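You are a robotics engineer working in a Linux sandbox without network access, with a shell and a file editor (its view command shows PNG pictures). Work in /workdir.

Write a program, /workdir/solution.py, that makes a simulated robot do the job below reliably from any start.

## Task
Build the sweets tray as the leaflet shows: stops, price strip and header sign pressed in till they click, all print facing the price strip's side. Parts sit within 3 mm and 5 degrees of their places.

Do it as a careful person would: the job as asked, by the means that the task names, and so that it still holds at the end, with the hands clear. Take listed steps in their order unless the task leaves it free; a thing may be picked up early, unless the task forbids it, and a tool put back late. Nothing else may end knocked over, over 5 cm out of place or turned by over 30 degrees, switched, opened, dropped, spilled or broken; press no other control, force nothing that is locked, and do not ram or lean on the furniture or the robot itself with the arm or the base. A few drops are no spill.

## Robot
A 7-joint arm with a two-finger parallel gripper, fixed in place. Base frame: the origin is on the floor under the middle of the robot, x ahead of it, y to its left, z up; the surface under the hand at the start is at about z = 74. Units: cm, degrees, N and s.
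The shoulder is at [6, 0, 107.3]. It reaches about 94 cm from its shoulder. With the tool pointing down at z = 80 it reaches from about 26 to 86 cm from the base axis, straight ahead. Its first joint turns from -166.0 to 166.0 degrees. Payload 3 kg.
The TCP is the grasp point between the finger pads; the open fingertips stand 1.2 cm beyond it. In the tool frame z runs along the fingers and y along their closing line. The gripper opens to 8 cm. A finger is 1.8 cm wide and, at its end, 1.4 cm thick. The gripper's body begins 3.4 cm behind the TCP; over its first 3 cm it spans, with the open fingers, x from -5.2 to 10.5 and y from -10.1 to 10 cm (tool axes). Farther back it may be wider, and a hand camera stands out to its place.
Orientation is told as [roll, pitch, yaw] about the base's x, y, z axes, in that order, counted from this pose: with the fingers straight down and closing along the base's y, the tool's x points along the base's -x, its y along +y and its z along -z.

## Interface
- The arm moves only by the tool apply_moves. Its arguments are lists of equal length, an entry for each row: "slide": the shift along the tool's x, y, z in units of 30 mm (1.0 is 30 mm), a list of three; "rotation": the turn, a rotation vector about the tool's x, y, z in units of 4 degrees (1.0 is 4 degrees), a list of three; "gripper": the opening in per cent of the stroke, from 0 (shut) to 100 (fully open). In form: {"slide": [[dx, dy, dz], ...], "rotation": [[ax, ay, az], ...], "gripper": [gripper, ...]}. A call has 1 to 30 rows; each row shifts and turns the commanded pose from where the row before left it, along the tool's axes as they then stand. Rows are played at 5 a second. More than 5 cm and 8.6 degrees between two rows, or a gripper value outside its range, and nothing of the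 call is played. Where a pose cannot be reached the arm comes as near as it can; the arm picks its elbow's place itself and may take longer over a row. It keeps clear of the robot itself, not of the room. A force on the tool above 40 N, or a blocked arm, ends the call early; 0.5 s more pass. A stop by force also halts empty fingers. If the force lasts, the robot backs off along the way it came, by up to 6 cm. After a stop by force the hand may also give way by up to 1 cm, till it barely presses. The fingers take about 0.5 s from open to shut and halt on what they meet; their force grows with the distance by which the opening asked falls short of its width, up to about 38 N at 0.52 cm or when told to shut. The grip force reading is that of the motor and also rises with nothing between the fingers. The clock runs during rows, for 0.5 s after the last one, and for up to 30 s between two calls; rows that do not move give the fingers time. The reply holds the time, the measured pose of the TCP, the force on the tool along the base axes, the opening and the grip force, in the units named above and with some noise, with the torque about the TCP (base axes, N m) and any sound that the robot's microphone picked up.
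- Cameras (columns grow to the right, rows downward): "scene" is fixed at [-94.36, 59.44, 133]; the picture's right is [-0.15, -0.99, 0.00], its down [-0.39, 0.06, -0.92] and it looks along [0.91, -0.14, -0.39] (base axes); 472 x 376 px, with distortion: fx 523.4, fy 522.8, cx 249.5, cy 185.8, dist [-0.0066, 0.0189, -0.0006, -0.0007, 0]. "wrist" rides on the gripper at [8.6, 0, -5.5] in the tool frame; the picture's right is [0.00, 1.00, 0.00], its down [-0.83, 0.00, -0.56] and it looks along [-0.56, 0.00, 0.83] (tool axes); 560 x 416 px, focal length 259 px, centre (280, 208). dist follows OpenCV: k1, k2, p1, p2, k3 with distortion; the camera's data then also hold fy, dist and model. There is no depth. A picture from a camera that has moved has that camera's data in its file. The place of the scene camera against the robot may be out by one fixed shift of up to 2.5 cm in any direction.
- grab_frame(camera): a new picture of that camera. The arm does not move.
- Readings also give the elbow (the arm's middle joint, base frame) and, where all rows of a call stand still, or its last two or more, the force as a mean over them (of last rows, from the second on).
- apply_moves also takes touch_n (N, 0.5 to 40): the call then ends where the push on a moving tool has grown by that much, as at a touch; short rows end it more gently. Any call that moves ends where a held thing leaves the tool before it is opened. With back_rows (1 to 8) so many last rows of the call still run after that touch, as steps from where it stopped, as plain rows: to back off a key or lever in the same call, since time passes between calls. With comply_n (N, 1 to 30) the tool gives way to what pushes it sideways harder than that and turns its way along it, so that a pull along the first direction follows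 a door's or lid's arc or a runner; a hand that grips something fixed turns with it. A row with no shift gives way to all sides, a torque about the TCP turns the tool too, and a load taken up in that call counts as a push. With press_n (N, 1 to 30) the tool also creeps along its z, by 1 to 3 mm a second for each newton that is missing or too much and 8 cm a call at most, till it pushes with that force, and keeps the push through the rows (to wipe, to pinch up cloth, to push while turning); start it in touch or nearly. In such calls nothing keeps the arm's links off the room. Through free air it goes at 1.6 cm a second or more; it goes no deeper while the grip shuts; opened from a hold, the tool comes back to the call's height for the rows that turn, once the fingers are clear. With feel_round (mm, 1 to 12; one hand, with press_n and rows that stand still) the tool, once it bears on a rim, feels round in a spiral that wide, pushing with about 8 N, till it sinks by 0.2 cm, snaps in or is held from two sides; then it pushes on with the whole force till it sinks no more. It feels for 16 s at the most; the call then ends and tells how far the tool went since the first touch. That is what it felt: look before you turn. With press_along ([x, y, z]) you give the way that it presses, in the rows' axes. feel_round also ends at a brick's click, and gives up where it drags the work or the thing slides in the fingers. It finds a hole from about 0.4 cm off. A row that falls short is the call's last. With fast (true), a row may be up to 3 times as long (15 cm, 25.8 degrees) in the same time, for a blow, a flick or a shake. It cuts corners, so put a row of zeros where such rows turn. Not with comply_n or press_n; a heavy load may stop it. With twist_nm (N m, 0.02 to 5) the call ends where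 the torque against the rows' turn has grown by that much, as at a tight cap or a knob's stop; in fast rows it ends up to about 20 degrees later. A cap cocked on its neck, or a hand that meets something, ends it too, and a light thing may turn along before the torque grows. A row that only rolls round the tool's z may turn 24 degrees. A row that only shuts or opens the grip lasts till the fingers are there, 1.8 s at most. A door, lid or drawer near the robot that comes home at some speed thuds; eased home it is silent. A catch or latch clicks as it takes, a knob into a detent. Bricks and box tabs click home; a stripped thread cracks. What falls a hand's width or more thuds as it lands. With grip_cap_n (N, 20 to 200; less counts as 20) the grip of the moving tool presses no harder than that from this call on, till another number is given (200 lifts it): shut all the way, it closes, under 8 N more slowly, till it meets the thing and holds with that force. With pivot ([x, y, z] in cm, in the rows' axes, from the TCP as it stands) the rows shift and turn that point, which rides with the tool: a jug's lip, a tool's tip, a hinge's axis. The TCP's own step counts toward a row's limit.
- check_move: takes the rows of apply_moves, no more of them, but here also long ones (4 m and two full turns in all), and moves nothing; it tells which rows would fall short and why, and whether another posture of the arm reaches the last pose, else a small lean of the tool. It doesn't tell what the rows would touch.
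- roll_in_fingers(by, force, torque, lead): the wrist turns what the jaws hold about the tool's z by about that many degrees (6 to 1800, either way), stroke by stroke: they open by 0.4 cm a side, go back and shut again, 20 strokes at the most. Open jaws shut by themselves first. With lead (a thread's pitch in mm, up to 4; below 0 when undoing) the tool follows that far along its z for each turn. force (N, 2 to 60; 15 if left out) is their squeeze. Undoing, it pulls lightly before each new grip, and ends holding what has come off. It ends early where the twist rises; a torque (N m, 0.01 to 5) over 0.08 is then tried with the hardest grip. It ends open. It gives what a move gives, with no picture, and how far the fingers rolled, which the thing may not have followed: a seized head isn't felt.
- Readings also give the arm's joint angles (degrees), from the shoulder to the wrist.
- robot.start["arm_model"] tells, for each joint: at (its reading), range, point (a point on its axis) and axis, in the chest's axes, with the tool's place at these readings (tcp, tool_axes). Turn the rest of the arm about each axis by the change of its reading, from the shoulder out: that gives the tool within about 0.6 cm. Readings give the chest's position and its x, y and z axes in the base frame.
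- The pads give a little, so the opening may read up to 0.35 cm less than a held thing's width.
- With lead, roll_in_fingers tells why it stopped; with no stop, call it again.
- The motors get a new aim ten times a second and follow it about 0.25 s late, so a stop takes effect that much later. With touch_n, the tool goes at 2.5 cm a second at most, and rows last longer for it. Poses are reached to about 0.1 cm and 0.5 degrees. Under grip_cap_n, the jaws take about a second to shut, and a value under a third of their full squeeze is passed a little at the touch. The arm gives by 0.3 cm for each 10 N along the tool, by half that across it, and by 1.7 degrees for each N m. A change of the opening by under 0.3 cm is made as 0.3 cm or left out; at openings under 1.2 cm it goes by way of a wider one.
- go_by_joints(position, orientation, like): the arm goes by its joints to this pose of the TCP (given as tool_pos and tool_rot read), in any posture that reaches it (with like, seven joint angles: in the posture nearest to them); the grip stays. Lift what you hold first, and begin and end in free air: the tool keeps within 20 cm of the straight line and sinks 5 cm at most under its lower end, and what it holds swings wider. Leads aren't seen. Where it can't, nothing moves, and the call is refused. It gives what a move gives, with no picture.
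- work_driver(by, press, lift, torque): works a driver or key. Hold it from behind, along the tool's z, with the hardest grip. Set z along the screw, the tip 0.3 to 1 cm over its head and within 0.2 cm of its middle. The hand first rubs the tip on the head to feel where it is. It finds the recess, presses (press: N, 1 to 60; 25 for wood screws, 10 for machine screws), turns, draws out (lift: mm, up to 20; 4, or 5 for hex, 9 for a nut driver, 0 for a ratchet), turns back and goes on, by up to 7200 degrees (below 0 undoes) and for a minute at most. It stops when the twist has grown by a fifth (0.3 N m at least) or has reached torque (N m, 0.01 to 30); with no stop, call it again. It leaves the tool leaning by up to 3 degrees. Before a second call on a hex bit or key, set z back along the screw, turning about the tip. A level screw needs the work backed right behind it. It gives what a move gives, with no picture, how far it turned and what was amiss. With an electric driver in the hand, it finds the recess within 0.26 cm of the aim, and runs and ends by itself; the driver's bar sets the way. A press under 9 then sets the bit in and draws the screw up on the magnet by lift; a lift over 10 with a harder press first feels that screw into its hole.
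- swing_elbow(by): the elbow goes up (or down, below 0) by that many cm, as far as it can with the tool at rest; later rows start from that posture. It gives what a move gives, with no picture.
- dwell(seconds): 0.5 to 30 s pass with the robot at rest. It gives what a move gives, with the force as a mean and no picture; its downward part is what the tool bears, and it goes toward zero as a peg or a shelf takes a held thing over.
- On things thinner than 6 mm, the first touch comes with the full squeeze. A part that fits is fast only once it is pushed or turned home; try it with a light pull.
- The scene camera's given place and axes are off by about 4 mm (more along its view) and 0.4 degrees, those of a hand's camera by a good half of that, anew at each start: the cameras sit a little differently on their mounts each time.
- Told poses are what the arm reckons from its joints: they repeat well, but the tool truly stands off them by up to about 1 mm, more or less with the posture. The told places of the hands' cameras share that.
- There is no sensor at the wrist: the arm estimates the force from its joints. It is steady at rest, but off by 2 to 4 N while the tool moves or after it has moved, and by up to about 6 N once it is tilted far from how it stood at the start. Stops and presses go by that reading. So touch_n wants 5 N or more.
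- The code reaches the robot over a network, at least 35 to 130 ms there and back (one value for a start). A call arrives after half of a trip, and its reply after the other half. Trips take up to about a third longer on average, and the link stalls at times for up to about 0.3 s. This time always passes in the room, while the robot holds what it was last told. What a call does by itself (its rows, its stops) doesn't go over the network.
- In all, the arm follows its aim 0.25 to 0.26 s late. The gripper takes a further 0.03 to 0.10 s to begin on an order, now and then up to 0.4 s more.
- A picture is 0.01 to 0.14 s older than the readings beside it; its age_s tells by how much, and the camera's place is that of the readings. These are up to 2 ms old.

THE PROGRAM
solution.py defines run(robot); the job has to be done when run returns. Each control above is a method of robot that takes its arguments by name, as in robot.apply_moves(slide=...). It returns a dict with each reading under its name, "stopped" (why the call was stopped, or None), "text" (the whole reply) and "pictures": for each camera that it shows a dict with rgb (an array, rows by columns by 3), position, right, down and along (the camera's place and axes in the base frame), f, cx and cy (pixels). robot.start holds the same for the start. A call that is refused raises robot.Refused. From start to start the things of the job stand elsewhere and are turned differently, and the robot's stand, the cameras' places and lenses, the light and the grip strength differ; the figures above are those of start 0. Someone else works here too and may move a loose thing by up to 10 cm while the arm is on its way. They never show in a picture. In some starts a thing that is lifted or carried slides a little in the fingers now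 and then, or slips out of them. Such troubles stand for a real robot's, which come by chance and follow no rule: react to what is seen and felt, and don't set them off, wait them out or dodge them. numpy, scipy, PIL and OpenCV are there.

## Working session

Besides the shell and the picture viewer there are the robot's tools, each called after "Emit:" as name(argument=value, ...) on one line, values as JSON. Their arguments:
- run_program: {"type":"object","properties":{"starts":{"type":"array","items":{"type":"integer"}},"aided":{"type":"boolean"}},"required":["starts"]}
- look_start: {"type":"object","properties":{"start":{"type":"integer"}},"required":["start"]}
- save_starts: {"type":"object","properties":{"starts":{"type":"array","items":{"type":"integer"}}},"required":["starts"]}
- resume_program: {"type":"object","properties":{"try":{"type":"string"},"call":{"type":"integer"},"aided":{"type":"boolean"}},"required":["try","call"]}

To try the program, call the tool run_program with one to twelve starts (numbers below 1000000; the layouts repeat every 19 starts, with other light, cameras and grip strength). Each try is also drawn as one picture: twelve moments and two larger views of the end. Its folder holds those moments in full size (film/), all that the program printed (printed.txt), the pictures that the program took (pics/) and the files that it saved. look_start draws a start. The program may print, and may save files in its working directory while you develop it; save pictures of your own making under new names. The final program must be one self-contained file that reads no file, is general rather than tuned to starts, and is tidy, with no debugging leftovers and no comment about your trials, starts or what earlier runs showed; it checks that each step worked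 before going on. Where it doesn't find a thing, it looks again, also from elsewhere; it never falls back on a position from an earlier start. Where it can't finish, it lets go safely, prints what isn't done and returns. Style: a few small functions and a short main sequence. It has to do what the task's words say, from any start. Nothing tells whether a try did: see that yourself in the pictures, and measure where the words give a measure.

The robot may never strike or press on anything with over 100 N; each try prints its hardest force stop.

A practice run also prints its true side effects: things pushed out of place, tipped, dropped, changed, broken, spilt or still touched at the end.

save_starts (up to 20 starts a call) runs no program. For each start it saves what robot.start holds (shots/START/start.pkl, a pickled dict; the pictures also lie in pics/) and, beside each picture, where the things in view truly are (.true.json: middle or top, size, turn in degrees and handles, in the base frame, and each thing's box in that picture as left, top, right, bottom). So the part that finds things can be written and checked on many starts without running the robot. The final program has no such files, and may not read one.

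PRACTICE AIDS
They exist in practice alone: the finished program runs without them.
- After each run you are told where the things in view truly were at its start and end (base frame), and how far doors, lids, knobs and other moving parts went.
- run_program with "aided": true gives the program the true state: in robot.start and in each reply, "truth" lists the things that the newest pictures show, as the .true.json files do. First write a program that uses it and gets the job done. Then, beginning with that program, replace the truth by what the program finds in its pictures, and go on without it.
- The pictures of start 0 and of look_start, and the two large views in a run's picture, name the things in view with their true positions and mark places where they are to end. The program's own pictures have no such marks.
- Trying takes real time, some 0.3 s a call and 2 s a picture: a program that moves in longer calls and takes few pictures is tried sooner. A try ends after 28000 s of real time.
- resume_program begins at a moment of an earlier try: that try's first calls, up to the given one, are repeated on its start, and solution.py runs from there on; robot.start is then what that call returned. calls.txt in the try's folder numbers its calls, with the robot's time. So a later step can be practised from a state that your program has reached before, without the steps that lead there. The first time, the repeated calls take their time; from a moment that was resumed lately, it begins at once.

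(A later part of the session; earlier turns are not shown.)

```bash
                return move, None
    return None


def choose(bench, places):
    """The next move, and the place that it is meant for."""
    first = {place[0]: place for place in places[::-1]}
    pairs = [(thing, first[thing.name]) for thing in bench.loose if thing.name in first]
    if not pairs or bench.base in bench.lost:
        raise Trouble(f"the {places[0][0] if not pairs else 'base'} is not to be found")
    for skews in ((0,), SKEWS):
        clearing = (clearing_move(bench, *pair, skews) for pair in pairs)
        choice = best_move(bench, pairs, skews) or next(filter(None, clearing), None)
        if choice:
            return choice
    raise Trouble(f"no way to bring the {pairs[0][0].name} to its seat")


def advance(bench, places):
    """Makes one move towards filling the open places."""
    move, place = choose(bench, places)
    thing, seats = move.thing, zip(seats_of(place), goals_for(bench, place)) if place else []
    seat = next((seat for seat, goal in seats if np.allclose(goal, move.goal)), None)
    grips = bench.planner.grips[thing.kind]
    log('MOVE', thing.name, told(thing), 'cost', round(move.cost, 1), 'grip', grips.poses[move.grip][:3, 3], grips.widths[move.grip], 'lean', round(np.degrees(np.arccos(-(thing.pose @ grips.poses[move.grip])[2, 2]))), 'skew', move.skew, place if seat is not None else ('stage' if place else 'clear', move.goal[2, :3]))  #dev
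    upright = thing.pose[2, 2] > 0.9
    grips.weakness[move.grip] += 1
    take(bench, move)
    if bench.held and seat is not None:
        seat_part(bench, place, seat)
    elif bench.held:
        set_down(bench, move.goal)
        if thing.kind == "tag" and not upright:
            bench.inspect(thing)
    grips.weakness[move.grip] -= 1


def unclicked(bench):
    return [part for part in bench.base.riders if part.kind in CLICKING and not part.clicked]


def do_step(bench, places):
    """Works till all the places of a step are filled, and the parts that click have clicked."""
    failures = 0
    for _ in range(40):
        try:
            at_hand = [thing.name for thing in bench.loose]
            bench.search(["base"] + [place[0] for place in bench.open(places) if place[0] not in at_hand])
            if unclicked(bench):
                press_home(bench, unclicked(bench)[0])
            elif bench.open(places):
                advance(bench, bench.open(places))
            else:
                return
        except Trouble as trouble:
            log('TROUBLE', trouble, bench.arm.reading['text'].split('\n')[12:])  #dev
            failures += 1
            if failures > 8:
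                raise
            recover(bench)
    raise Trouble("the parts keep coming loose")


def review(bench):
    """Looks the tray over from all sides; a part that does not sit as it should is inspected."""
    views = bench.circle(bench.base.middle, 96)
    bench.track(views)
    for part in list(bench.base.riders):
        if not bench.check(part, views) and not part.clicked:
            bench.forget(part)
            bench.inspect(part)


def run(robot):
    bench = Bench(robot)
    try:
        bench.survey()
        for places in STEPS:
            do_step(bench, places)
        review(bench)
        for places in STEPS:
            do_step(bench, places)
        print("The tray is built.")
    except Trouble as trouble:
        recover(bench)
        missing = [place[0] for place in bench.open(sum(STEPS, []))]
        print(f"Stopped: {trouble}. Not set in: {missing}. Not clicked: {[part.name for part in unclicked(bench)]}.")
E
python - <<'E'
p='/workdir/src/b_view.py';s=open(p).read()
s=s.replace("self.shape, self.riders = SHAPES[self.kind], {}","self.shape, self.riders, self.seated, self.clicked = SHAPES[self.kind], {}, None, False")
open(p,'w').write(s)
p='/workdir/src/b_wfind.py';s=open(p).read()
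a=s.index('def detect(thing')
s=s[:a]+'''def detect(thing, views, known, area, hints=None):
    """Looks in an area for the thing, apart from the known ones. Gives its pose, or None.

    With hints, a list of poses that are worth a try, it may lie anyhow.
    """
    reaches = REACHES * (2.6 if thing.name in PATCHES or thing.riders else 1.3)
    fits = [fit(thing, pose, views, known, ON_TABLE, reaches) for pose in resting_guesses(thing, views, known, area)]
    if hints is not None:
        fits += [fit(thing, pose, views, known, NUDGED) for pose in hints]
        free = [fit(thing, pose, views, known, FREE) for pose in hints + tumbled_guesses(thing, views, known, area)]
        free = [fit(thing, f.pose, views, known, FREE) for f in sorted(free, key=lambda f: -f.score)[:5]]
        free += [fit(thing, pose, views, known, FREE) for pose in flips(thing.shape, best_of(free).pose)]
        for outcome in free:
            flat = settled(thing.shape, outcome.pose)
            if np.less(apart(flat, outcome.pose), (1.0, 15)).all():
                fits.append(fit(thing, flat, views, known, ON_TABLE))
            fits.append(outcome._replace(score=outcome.score - 0.1))
        fits = [outcome for outcome in fits if sunk(thing.shape, outcome.pose, known) < 0.4]
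    best = best_of(f for f in fits if thing.name in PATCHES or f.paint > 0.55 and f.edges > 0.22)
    log('  detect', thing.name, len(fits), best and np.array(best[:3]))  #dev
    return best and best.pose
'''
s=s.replace("return poses[:14] + flips(thing.shape, poses[0])","return poses[:14]")
open(p,'w').write(s)
p='/workdir/hooks.py';s=open(p).read()
s=s.replace("tray=st(bench.tray)","tray=st(bench.base.group * (bench.base not in bench.lost))").replace("seats=list(bench.seats.values())","seats=list(bench.base.riders.values()), places=[t.seated for t in bench.base.riders], first=bench.first_hold, table=np.packbits(bench.table) if bench.table is not None else None")
a=s.index('def note(');b=s.index('_run = run')
s=s[:a]+'''def wrong(t, pose=None):
    pose = t.pose if pose is None else pose
    m = apply(pose, t.shape.middle)
    c = [u for u in DEV['truth'] if TN.get(u['name']) == t.kind and 'centre' in u]
    if not c: return ''
    u = min(c, key=lambda u: np.linalg.norm(m - u['centre']))
    return f"err {(m - u['centre']).round(1) + 0.} tilt {np.degrees(np.arccos(pose[2, 2].clip(-1, 1))):.0f}/{u['tilt']}"
def note(t, f, show, wanted):
    d = apart(t.pose, f.pose)
    with open('track.txt', 'a') as o:
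        print(DEV['n'], t.name.replace(' ', '_'), int(wanted), f'{show:.2f} {f.paint:.2f} {f.edges:.2f} {d[0]:.2f} {d[1]:.1f}', wrong(t, f.pose), file=o)
    if f.paint + f.edges < 1.1 or f.edges < .4 or d[0] > .3:
        log('  see', t.name, f'show {show:.2f} paint {f.paint:.2f} edges {f.edges:.2f} moved {d[0]:.2f} {d[1]:.1f}', wanted, wrong(t, f.pose))
'''+s[b:]
s=s.replace("[x[:60] for x in v","[x[:200] for x in v")
open(p,'w').write(s)
E
cat > tplan.py <<'E'
from dbg import *
from lay import things
import sol
class R:
    start=pickle.load(open('shots/1/start.pkl','rb'))
t0=time.time();PL=Planner(Joints(R.start));print(time.time()-t0,{k:(len(v[0]),len(SHAPES[k].rests)) for k,v in PL.grips.items()})
sol.Planner=lambda j:PL
D=pickle.load(open('det.pkl','rb'))
for s in (2,7,8,9,12,16):
    d=shots(f'011_start{s}')[17];D[s]=d['tray']+d['loose']
def bench(s):
    b=Bench(R);b.lost=[]
    T=[Thing(*x) for x in D[s]] if s in D else [Thing(TN[t['name']],tpose(t)) for t in things(s)]
    for t,c in zip([t for t in T if t.name=='tag'],('yellow','green','blue')): t.name=c+' tag'
    b.base=[t for t in T if t.kind=='base'][0];b.loose=[t for t in T if t is not b.base]
    l=apply(inv(b.base.pose),np.dstack([POINTS,np.zeros(GRID)]));c=apply(inv(b.base.pose),np.array([6,0,0.]))
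    if abs(c[0])>abs(c[1]): l=l[...,[1,0,2]];c=c[[1,0,2]]
    b.table=(abs(l[...,0])<70)&(abs(l[...,1]-c[1])>30)&(abs(l[...,1]-c[1])<105)&((l[...,1]-c[1])*c[1]<0)
    return b
def plan(b,places,out):
    while b.open(places):
        if not any(t.name==p[0] for t in b.loose for p in b.open(places)): break
        try: m,place=choose(b,b.open(places))
        except Trouble as e: out.append('FAIL '+str(e));return
        t=m.thing;g=PL.grips[t.kind]
        seat=place and next((s for s,goal in zip(seats_of(place),goals_for(b,place)) if np.allclose(goal,m.goal)),None)
        tool=t.pose@g.poses[m.grip]
        if m.skew or not place or m.cost>9 and t.kind!='stop' or m.cost>22 or VERB: out.append(f"{t.kind} r{np.hypot(t.middle[0]-6,t.middle[1]):.0f} c{m.cost:.0f} skew{m.skew} w{g.widths[m.grip]} {g.poses[m.grip][:3,3]} lean{np.degrees(np.arccos(-tool[2,2])):.0f} {'clear' if not place else '' if seat is not None else 'stage'+str(m.goal[2,:3].round()+0)}")
        if seat is not None and place and not m.skew: b.seat(t,place,seat)
        elif m.skew: t.pose=b.stages(t,[shift(-t.pose[:2,3],-TABLE)@t.pose])[0]
        else: t.pose=m.goal
VERB=False
if __name__=='__main__':
  for s in map(int,sys.argv[1:]):
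    b=bench(s);out=[];t0=time.time()
    for places in STEPS: plan(b,places,out)
    print(s,round(time.time()-t0),'; '.join(out),flush=True)
E
export OMP_NUM_THREADS=1 OPENBLAS_NUM_THREADS=1; python -c "import dv"; (python tplan.py 3 6 7 12 > v/o1 2>&1 &  sleep 3; python tplan.py 13 14 15 11 > v/o2 2>&1; wait); cat v/o1 v/o2
```

```text
3.4621834754943848 {'wide rail': (556, 6), 'narrow rail': (446, 6), 'strip': (513, 6), 'pusher': (294, 7), 'divider': (290, 6), 'stop': (320, 6), 'tag': (800, 6), 'header': (246, 5)}
3 36 header r75 c4 skew0 w0.42 [0.  0.  9.4] lean0 clear; strip r55 c11 skew0 w2.2 [12.1   0.    2.35] lean0 
6 21 stop r59 c25 skew-58 w5.0 [0.   1.26 2.2 ] lean1 stage[0. 1. 0.]; strip r51 c10 skew0 w2.2 [-12.1    0.     2.35] lean0 
7 23 stop r87 c26 skew-40 w5.0 [0.   1.12 1.  ] lean30 stage[0. 1. 0.]; strip r71 c11 skew0 w2.2 [12.1   0.    2.35] lean0 ; header r85 c12 skew22 w0.42 [0.  0.  9.4] lean32 
12 29 strip r51 c11 skew0 w2.2 [12.1   0.    2.35] lean0 ; header r89 c12 skew22 w0.42 [-5.   0.   9.4] lean48 
3.4791665077209473 {'wide rail': (556, 6), 'narrow rail': (446, 6), 'strip': (513, 6), 'pusher': (294, 7), 'divider': (290, 6), 'stop': (320, 6), 'tag': (800, 6), 'header': (246, 5)}
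13 25 pusher r88 c13 skew0 w2.4 [0.  5.6 1.9] lean16 stage[0. 0. 1.]; strip r45 c11 skew0 w2.2 [12.1   0.    2.35] lean0 
14 19 narrow rail r43 c9 skew0 w2.0 [9.2 0.  2. ] lean0 ; stop r86 c27 skew-58 w5.0 [0.   1.26 2.2 ] lean33 stage[0. 1. 0.]
15 33 FAIL no way to bring the divider to its seat; strip r44 c10 skew0 w2.2 [-12.1    0.     2.35] lean0 
11 30 tag r89 c13 skew0 w4.6 [ 0.  -1.1  3.2] lean48 stage[0. 0. 1.]
```

```bash
cd /workdir && ls && wc -l src/*.py && cat src/a_geom.py src/b_view.py
```

```text
build.py
crop.py
dbg.py
det.pkl
dev_probe.py
dev_survey.py
dv.py
f.sh
fit.pkl
fit0.py
fit1.py
fitlc.py
geo0.py
hooks.py
lay.py
lib0.py
mont.py
old
ov.py
pics
rect.py
runs
shots
sol.py
solution.py
src
start0
t1.py
t2.py
t3.py
t4.py
tdet.py
tfind.py
tplan.py
track.txt
truthfit.pkl
v
x_settle.py
  245 src/a_geom.py
  170 src/b_view.py
  281 src/b_wfind.py
  171 src/c_arm.py
  189 src/d_plan.py
  227 src/e_bench.py
  310 src/f_skills.py
 1593 total
"""Builds the sweets tray: finds each part with the hand camera, plans a grip and sets it in.

Lengths are in cm and angles in degrees. A pose is a 4 x 4 matrix. A part's own frame has its
origin under its middle, z up and, once it is on the tray, -y towards the price strip.
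"""
import collections
import functools
import itertools

import cv2
import numpy as np
from scipy.spatial import ConvexHull
from scipy.spatial.transform import Rotation

TABLE = 74.0
X, Y, Z = np.eye(3)


class Trouble(Exception):
    """A step did not work."""


# ---------------------------------------------------------------- poses and convex solids

def shift(*offset):
    pose = np.eye(4)
    pose[:3, 3] = np.hstack(offset)
    return pose


def turn(axis, degrees=1.0):
    pose = np.eye(4)
    pose[:3, :3] = Rotation.from_rotvec(np.multiply(axis, degrees), degrees=True).as_matrix()
    return pose


def inv(pose):
    return np.linalg.inv(pose)


def apply(pose, points):
    return points @ pose[:3, :3].T + pose[:3, 3]


def unit(vectors):
    return vectors / (np.linalg.norm(vectors, axis=-1, keepdims=True) + 1e-12)


def rotvec(poses):
    return Rotation.from_matrix(poses[..., :3, :3]).as_rotvec(degrees=True)


def about(point, motion):
    """The motion with its origin moved to a point."""
    return shift(point) @ motion @ shift(-point)


def apart(a, b):
    """Distance and angle between two poses."""
    return np.linalg.norm(a[:3, 3] - b[:3, 3]), np.linalg.norm(rotvec(inv(a) @ b))


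def box(xs, ys, zs):
    return np.array(list(itertools.product(xs, ys, zs)), float)


def block(width, depth, z0, z1, x=0.0, y=0.0):
    return box((x - width / 2, x + width / 2), (y - depth / 2, y + depth / 2), (z0, z1))


def foot(width, depth, z0, z1, chamfer=0.22):
    """A block whose lower edges are chamfered."""
    return np.r_[block(width, depth, z0 + chamfer, z1),
                 block(width - 2 * chamfer, depth - 2 * chamfer, z0, z0)[::2]]


def panel(width, thickness, z0, z1, radius):
    """An upright plate with rounded top corners."""
    arc = [(width / 2 - radius * (1 - np.cos(a)), z1 - radius * (1 - np.sin(a)))
           for a in np.radians([0, 30, 60, 90])]
    return np.array([[side * x, face * thickness / 2, z] for x, z in arc + [(width / 2, z0)]
                     for side in (-1, 1) for face in (-1, 1)])


def disc(radius, x, y, z, corners=10):
    angle = np.arange(corners) * 2 * np.pi / corners
    return np.c_[x + radius * np.cos(angle), y + radius * np.sin(angle), np.full(corners, z)]


def planes_of(corners):
    planes = ConvexHull(corners).equations
    return planes[np.unique(planes.round(4) + 0.0, axis=0, return_index=True)[1]]


def outside(planes, points):
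    """How far each point lies outside a convex solid (below zero: inside)."""
    return (points @ planes[:, :3].T + planes[:, 3]).max(-1)


def edges_of(corners, planes):
    """The edges of a convex solid, each with its ends and the normals of its two faces."""
    on = np.abs(corners @ planes[:, :3].T + planes[:, 3]) < 1e-5
    for i, j in itertools.combinations(range(len(planes)), 2):
        shared = corners[on[:, i] & on[:, j]]
        if len(shared) > 1:
            along = shared @ np.cross(planes[i, :3], planes[j, :3])
            yield shared[along.argmin()], shared[along.argmax()], planes[i, :3], planes[j, :3]


def spread(a, b, step):
    count = max(1, round(np.linalg.norm(b - a) / step))
    return a + (b - a) * ((np.arange(count) + 0.5) / count)[:, None]


def skin_of(corners, step):
    """Points all over a convex solid's faces, and their normals."""
    hull, random = ConvexHull(corners), np.random.default_rng(0)
    triangles = corners[hull.simplices]
    areas = np.linalg.norm(np.cross(*(triangles[:, 1:] - triangles[:, :1]).swapaxes(0, 1)), axis=1) / 2
    count = int(areas.sum() / step ** 2) + 1
    which = np.searchsorted(areas.cumsum(), (np.arange(count) + 0.5) / count * areas.sum())
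    weights = random.dirichlet([1, 1, 1], count)
    return np.einsum("nk,nkd->nd", weights, triangles[which]), hull.equations[which, :3]


class Shape:
    """A union of convex solids, with outlines (corners, normal) of holes and prints on its faces."""

    def __init__(self, solids, outlines=(), step=0.35):
        self.solids, self.corners = solids, np.concatenate(solids)
        self.planes = [planes_of(solid) for solid in solids]
        self.low, self.high = self.corners.min(0), self.corners.max(0)
        self.middle, self.radius = (self.low + self.high) / 2, np.linalg.norm(self.high - self.low) / 2
        lines = [edge for solid, planes in zip(solids, self.planes) for edge in edges_of(solid, planes)]
        lines += [(a, b, normal, normal) for corners, normal in outlines
                  for a, b in zip(corners, np.roll(corners, 1, 0))]
        self.edges = self.bare_edges(np.array([(point, unit(b - a), m, n) for a, b, m, n in lines
                                               for point in spread(a, b, step)]))
        skin, normals = map(np.concatenate, zip(*[skin_of(solid, step * 1.3) for solid in solids]))
        bare = self.distance(skin + 0.02 * normals) > 0
        self.skin, self.normals = skin[bare], normals[bare]
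        self.cloud = np.r_[self.corners, self.edges[:, 0], self.skin[::3]]
        self.printed = np.zeros(len(self.skin), bool)
        for corners, _ in outlines:
            self.printed |= ((self.skin > corners.min(0) - 0.01) & (self.skin < corners.max(0) + 0.01)).all(1)

    def bare_edges(self, edges):
        """Leaves out the edge samples along which two solids join flush."""
        point, _, m, n = edges.swapaxes(0, 1)
        cosine = (m * n).sum(1, keepdims=True)
        probes = (0.02 * m - 0.03 * (n - cosine * m), 0.02 * n - 0.03 * (m - cosine * n), 0.02 * (m + n))
        return edges[np.all([self.distance(point + probe) > 1e-6 for probe in probes], 0)]

    def distance(self, points):
        return np.min([outside(planes, points) for planes in self.planes], 0)

    def rests(self):
        """The poses in which it can stand or lie on z = 0, upright first."""
        hulls = [ConvexHull(solid) for solid in self.solids]
        centre = np.average([hull.points.mean(0) for hull in hulls], 0, [hull.volume for hull in hulls])
        planes, poses = planes_of(self.corners), []
        for plane in planes[np.argsort(planes[:, 2])]:
            pose = np.eye(4)
            pose[:3, :3] = Rotation.align_vectors([-Z], [plane[:3]])[0].as_matrix()
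            pose = shift(0, 0, -plane[3]) @ pose
            corners, above = apply(pose, self.corners), apply(pose, centre)
            stand = ConvexHull(corners[corners[:, 2] < 1e-3, :2]).equations
            if -(stand @ np.r_[above[:2], 1]).max() > 0.035 * above[2]:
                poses.append(shift(-apply(pose, self.middle)[:2], 0) @ pose)
        return poses

    def entry(self, eye, rays, limit=np.inf):
        """After how many lengths of each ray from the eye it meets this shape, all in the shape's frame."""
        reach = np.clip(rays @ (self.middle - eye) / (rays * rays).sum(1), 0, limit)
        near = np.linalg.norm(eye + rays * reach[:, None] - self.middle, axis=1) < self.radius
        entry = np.full(len(rays), np.inf)
        for planes in self.planes if near.any() else ():
            slope = planes[:, :3] @ rays[near].T + 1e-12
            cut = -(planes[:, :3] @ eye + planes[:, 3])[:, None] / slope
            first, last = np.where(slope < 0, cut, 0).max(0), np.where(slope > 0, cut, np.inf).min(0)
            entry[near] = np.minimum(entry[near], np.where(first < last, first, np.inf))
        return entry


# ---------------------------------------------------------------- the parts

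LANES, WALLS, DECK = (-7.0, 0.0, 7.0), (-10.5, -3.5, 3.5, 10.5), 1.78
PIN_X, STRIP_Y, WIDE_Y, NARROW_Y, LANE_Y, STOP_Y, HEADER_Y = 11.9, -9.6, -6.15, 5.9, 0.4, -7.15, 9.1


def toothed(ys, floor, top, gaps):
    """A length of rail with gaps (middle, width) cut across it."""
    xs = sorted([-12.8, 12.8] + [x + side * width / 2 for x, width in gaps for side in (-1, 1)])
    return [box((-12.8, 12.8), ys, (0, floor))] + [box(xs[i:i + 2], ys, (floor, top))
                                                   for i in range(0, len(xs), 2)]


def notched(y0, y1):
    return toothed((y0, y1), 0.72, 1.58, [(x, 2.5) for x in LANES] + [(x, 0.7) for x in WALLS])


def slotted(y0, y1, y, width, floor, top):
    walls = [box((-12.8, 12.8), ys, (0, top)) for ys in ((y0, y - 0.65), (y + 0.65, y1))]
    return walls + toothed((y - 0.65, y + 0.65), floor, top, [(x, width) for x in LANES])


def holes(y, top):
    return [(disc(0.35, x, y, z), normal) for x in (-PIN_X, PIN_X) for z, normal in ((top, Z), (0, -Z))]


def label(width, y, z0, z1):
    return [(box((-width / 2, width / 2), [y], (z0, z1))[[0, 1, 3, 2]], -Y)]


def base_shape():
    socket = [block(13.0, 0.45, DECK, DECK + 1.2, 0, HEADER_Y + y) for y in (-1.475, 1.475)]
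    socket += [block(0.45, 2.5, DECK, DECK + 1.2, x, HEADER_Y) for x in (-6.275, 6.275)]
    pins = [np.concatenate([disc(r, x, y, DECK + z, 8) for r, z in ((0.3, 0), (0.3, 1.0), (0.13, 1.3))])
            for x in (-PIN_X, PIN_X) for y in (STRIP_Y, WIDE_Y + 1.05, NARROW_Y)]
    return Shape([block(26.94, 21.94, 0.33, DECK - 0.02)] + socket + pins, step=0.5)


def pusher_shape():
    coil = np.concatenate([disc(0.9, 4.36, 2.7, x, 12)[:, [2, 0, 1]] for x in (-0.8, 0.8)])
    band = box((-0.62, 0.62), (-5.82, 2.7), [1.7])[[0, 1, 3, 2]]
    return Shape([foot(2.2, 8.9, 0, 0.87, 0.11), foot(2.4, 12.8, 0.87, 1.7, 0.15),
                  block(3.94, 0.52, 1.7, 5.76, 0, 3.0), coil], [(band, Z)])


SHAPES = {
    "base": base_shape(),
    "wide rail": Shape(notched(0.05, 2.05) + slotted(-2.05, 0.05, -1.0, 5.1, 0.5, 1.58), holes(1.05, 1.58)),
    "narrow rail": Shape(notched(-1.0, 1.0), holes(0, 1.58)),
    "pusher": pusher_shape(),
    "divider": Shape([foot(2.0, 8.9, 0, 0.8), foot(0.6, 12.8, 0.8, 1.8, 0.2),
                      panel(12.8, 0.3, 1.8, 6.18, 1.1)[:, [1, 0, 2]]]),
    "stop": Shape([foot(5.0, 1.2, 0, 1.4), panel(5.0, 0.33, 1.4, 4.6, 0.76)], step=0.25),
    "strip": Shape(slotted(-1.1, 1.1, 0, 4.7, 0.8, 1.78), holes(0, 1.78)),
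    "tag": Shape([foot(4.6, 1.2, 0, 3.6)], label(4.14, -0.6, 0.95, 3.46), step=0.25),
    "header": Shape([foot(12, 2.4, 0, 1.4), block(11.95, 0.42, 1.4, 10.47)], label(11.25, -0.21, 5.85, 10.12)),
    "leaflet": Shape([apply(turn(X, -29), block(42.4, 0.3, 0.2, 32.4))], step=1.0),
    "carton": Shape([block(20, 14, 0, 9.7, 0, 7)], label(19.6, 0, 7.0, 9.5), step=0.8),
}


# ---------------------------------------------------------------- pictures

FINGER = Shape([np.r_[box((-1.0, 1.0), (0.0, 1.5), (-0.6, 1.3)), box((-1.2, 1.2), (0.0, 2.8), (-2.0, -3.6))]])


class Thing:
    """A part on the table, in the hand or on the tray. The base carries riders, each in its seat."""

    def __init__(self, name, pose=None):
        self.name, self.kind, self.pose = name, "tag" if name.endswith("tag") else name, pose
        self.shape, self.riders, self.seated, self.clicked = SHAPES[self.kind], {}, None, False

    @property
    def group(self):
        return [self, *self.riders]

    def put(self, pose):
        self.pose = pose
        for rider, seat in self.riders.items():
            rider.pose = pose @ seat

    @property
    def middle(self):
        return apply(self.pose, self.shape.middle)


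class View:
    """A picture of the hand camera. mount corrects the camera's told place; wood is the tint of the table."""

    mount, wood = np.eye(4), None

    def __init__(self, picture, tool, opening):
        self.image = cv2.GaussianBlur(picture["rgb"].astype(np.float32), (0, 0), 0.6)
        self.focal, self.centre = picture["f"], np.array([picture["cx"], picture["cy"]]) - 0.5
        self.told = shift(picture["position"])
        self.told[:3, :3] = Rotation.from_matrix(np.c_[picture["right"], picture["down"], picture["along"]]).as_matrix()
        self.hand = [(FINGER, tool @ turn(Z, angle) @ shift(0, opening / 2, 0)) for angle in (0, 180)]

    @property
    def pose(self):
        return self.told @ self.mount

    def paints(self):
        return sort_paints(self.image, self.wood)

    def project(self, points):
        local = apply(inv(self.pose), points)
        return local[..., :2] / np.maximum(local[..., 2:], 1e-3) * self.focal + self.centre

    def frames(self, pixels, border=4):
        return ((pixels > border) & (pixels < np.array(self.image.shape[1::-1]) - 1 - border)).all(-1)

    def cast(self, rays, things, limit=np.inf):
        """After how many lengths of each ray from the lens it meets a finger or one of the things."""
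        return np.min([shape.entry((self.pose[:3, 3] - pose[:3, 3]) @ pose[:3, :3], rays @ pose[:3, :3], limit)
                       for shape, pose in self.hand + [(t.shape, t.pose) for t in things]], 0)

    def sees(self, points, things):
        """Which points lie in the picture and are not hidden."""
        seen = self.frames(self.project(points))
        if seen.any():
            seen[seen] = self.cast(points[seen] - self.pose[:3, 3], things, 1) > 1
        return seen

    def depth(self, things):
        """The depth of the things and the fingers at every other pixel."""
        pixels = np.dstack(np.indices(self.image.shape[:2])[::-1, ::2, ::2])
        rays = np.dstack([(pixels - self.centre) / self.focal, np.ones(pixels.shape[:2])]) @ self.pose[:3, :3].T
        return self.cast(rays.reshape(-1, 3), things).reshape(rays.shape[:2])

    def covered(self, things, hand=False):
        """A mask of what these things, and perhaps the hand, cover in the picture."""
        mask = np.zeros(self.image.shape[:2], np.uint8)
        for shape, pose in [(t.shape, t.pose) for t in things] + self.hand * hand:
            for solid in shape.solids:
                points = apply(pose, solid)
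                depth = apply(inv(self.pose), points)[:, 2:] - 1
                front = depth[:, 0] > 0
                if front.any():
                    a, b, da, db = points[front, None], points[~front], depth[front, None], depth[~front]
                    points = np.r_[points[front], (a + (b - a) * da / (da - db)).reshape(-1, 3)]
                    cv2.fillConvexPoly(mask, cv2.convexHull(self.project(points).round().astype(np.int32)), 1)
        return cv2.dilate(mask, np.ones((3, 3))) > 0

    def edges(self, thing, scene):
        """Indices of the thing's edge samples that show as lines."""
        point, _, m, n = thing.shape.edges.swapaxes(0, 1)
        ray = apply(inv(thing.pose), self.pose[:3, 3]) - point
        front = np.array([(ray * m).sum(1), (ray * n).sum(1)]) > 0
        cosine = (m * n).sum(1)
        index = np.flatnonzero((front[0] != front[1]) | (front[0] & ((cosine < 0.3) | (cosine > 0.999))))
        return index[self.sees(apply(thing.pose, (point + 0.02 * (m + n))[index]), {thing, *scene})]

    def faces(self, thing, scene):
        """The points of the thing's skin that show, and their indices."""
        skin, normals = thing.shape.skin, thing.shape.normals
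        facing = (unit(apply(inv(thing.pose), self.pose[:3, 3]) - skin) * normals).sum(1) > 0.2
        points = apply(thing.pose, (skin + 0.02 * normals)[facing])
        seen = self.sees(points, {thing, *scene})
        return points[seen], np.flatnonzero(facing)[seen]

    def measure(self, thing, index, reach):
        """Looks across edge samples for the nearest line, within reach cm.

        Gives the points, how each moves across its edge in the picture, how far off the line is, and its contrast.
        """
        points, along = apply(thing.pose, thing.shape.edges[index, 0]), thing.shape.edges[index, 1] @ thing.pose[:3, :3].T
        pixels = self.project(points)
        tangent = unit(self.project(points + 0.01 * along) - pixels)
        across = tangent[:, ::-1] * [-1, 1]
        slope = np.stack([((self.project(points + 0.01 * axis) - pixels) * across).sum(1) for axis in (X, Y, Z)], 1) * 100
        window = np.clip(reach * np.linalg.norm(slope, axis=1, keepdims=True), 1.5, 14)
        steps = np.arange(-np.ceil(window.max()) - 1, np.ceil(window.max()) + 1.1, 0.5)
        profile = sum(sample(self.image, (pixels + k * tangent)[:, None] + steps[:, None] * across[:, None],
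                             cv2.INTER_CUBIC) for k in (-1, 0, 1)) / 3
        contrast = np.linalg.norm(profile[:, 2:] - profile[:, :-2], axis=2) / np.sqrt(profile[:, 1:-1].mean(2).clip(0) / 100 + 0.2)
        before, here, after, steps = contrast[:, :-2], contrast[:, 1:-1], contrast[:, 2:], steps[2:-2]
        peaks = here * (here >= after) * (here > before) * (np.abs(steps) <= window)
        best = np.arange(len(points)), (peaks.clip(None, 30) * np.exp(-1.4 * (steps / window) ** 2)).argmax(1)
        fine = (before - after)[best] / np.minimum((before - 2 * here + after)[best], -1e-6) / 4
        return points, slope, steps[best[1]] + fine.clip(-0.5, 0.5), peaks[best]


def sample(image, pixels, mode=cv2.INTER_LINEAR):
    return cv2.remap(image, pixels.astype(np.float32), None, mode, borderMode=cv2.BORDER_REPLICATE)


# How far a thing may give in a fit: along x, y, z (cm) and about them (degrees).
ON_TABLE = (1, 1, 0.01, 0.05, 0.05, 30)
NUDGED = (0.25, 0.25, 0.05, 0.1, 0.1, 3)
IN_HAND = (0.06, 0.04, 0.06, 0.3, 0.7, 0.3)
SLIPPED = (0.3, 0.04, 0.3, 0.3, 2.5, 0.3)
FREE = (0.5, 0.5, 0.5, 10, 10, 10)
ON_MOUNT = (0.5, 0.5, 0.5, 1, 1, 1)
# How far from an edge its line is looked for, round by round (cm).
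REACHES = np.array([0.7, 0.5, 0.35, 0.25, 0.2, 0.15])


def align(things, views, scene, give, reaches=REACHES, frame=None, calibrate=False):
    """Moves the things (and, to calibrate, the camera on its mount) till their edges lie on the pictures' lines.

    They give along and about the axes of the frame, or else about their middles.
    """
    frames = [shift(thing.middle) if frame is None else frame for thing in things]
    gives = np.array([give] * len(things) + [ON_MOUNT if calibrate else [1e-6] * 6])
    prior = np.diag(np.c_[gives[:, :3], np.radians(gives[:, 3:])].ravel() ** -2)
    moved = np.zeros(gives.size)
    for count, reach in enumerate(reaches):
        if count % 3 == 0:
            shown = [(k, part, view, view.edges(part, scene + thing.group))
                     for k, thing in enumerate(things) for part in thing.group for view in views]
        normal, pull = prior.copy(), -prior @ moved
        for k, part, view, index in shown:
            if len(index) > 3:
                points, slope, offset, contrast = view.measure(part, index, reach)
                rows = np.hstack([sign * motion @ axes[:3, :3] for sign, axes in ((1, frames[k]), (-1, view.pose))
                                  for motion in (slope, np.cross(points - axes[:3, 3], slope))])
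                scale = np.maximum(0.6, 0.5 * reach * np.linalg.norm(slope, axis=1))
                weights = (contrast / 15).clip(0, 1) ** 2 / (1 + (offset / scale) ** 2) / 4
                columns = np.r_[6 * k:6 * k + 6, -6:0]
                normal[np.ix_(columns, columns)] += (rows.T * weights) @ rows
                pull[columns] += (rows.T * weights) @ offset
        step = np.linalg.solve(normal, pull)
        moved += step
        changes = [shift(change[:3]) @ turn(np.degrees(change[3:])) for change in step.reshape(-1, 6)]
        for thing, axes, change in zip(things, frames, changes):
            thing.put(axes @ change @ inv(axes) @ thing.pose)
        View.mount = View.mount @ changes[-1]
```

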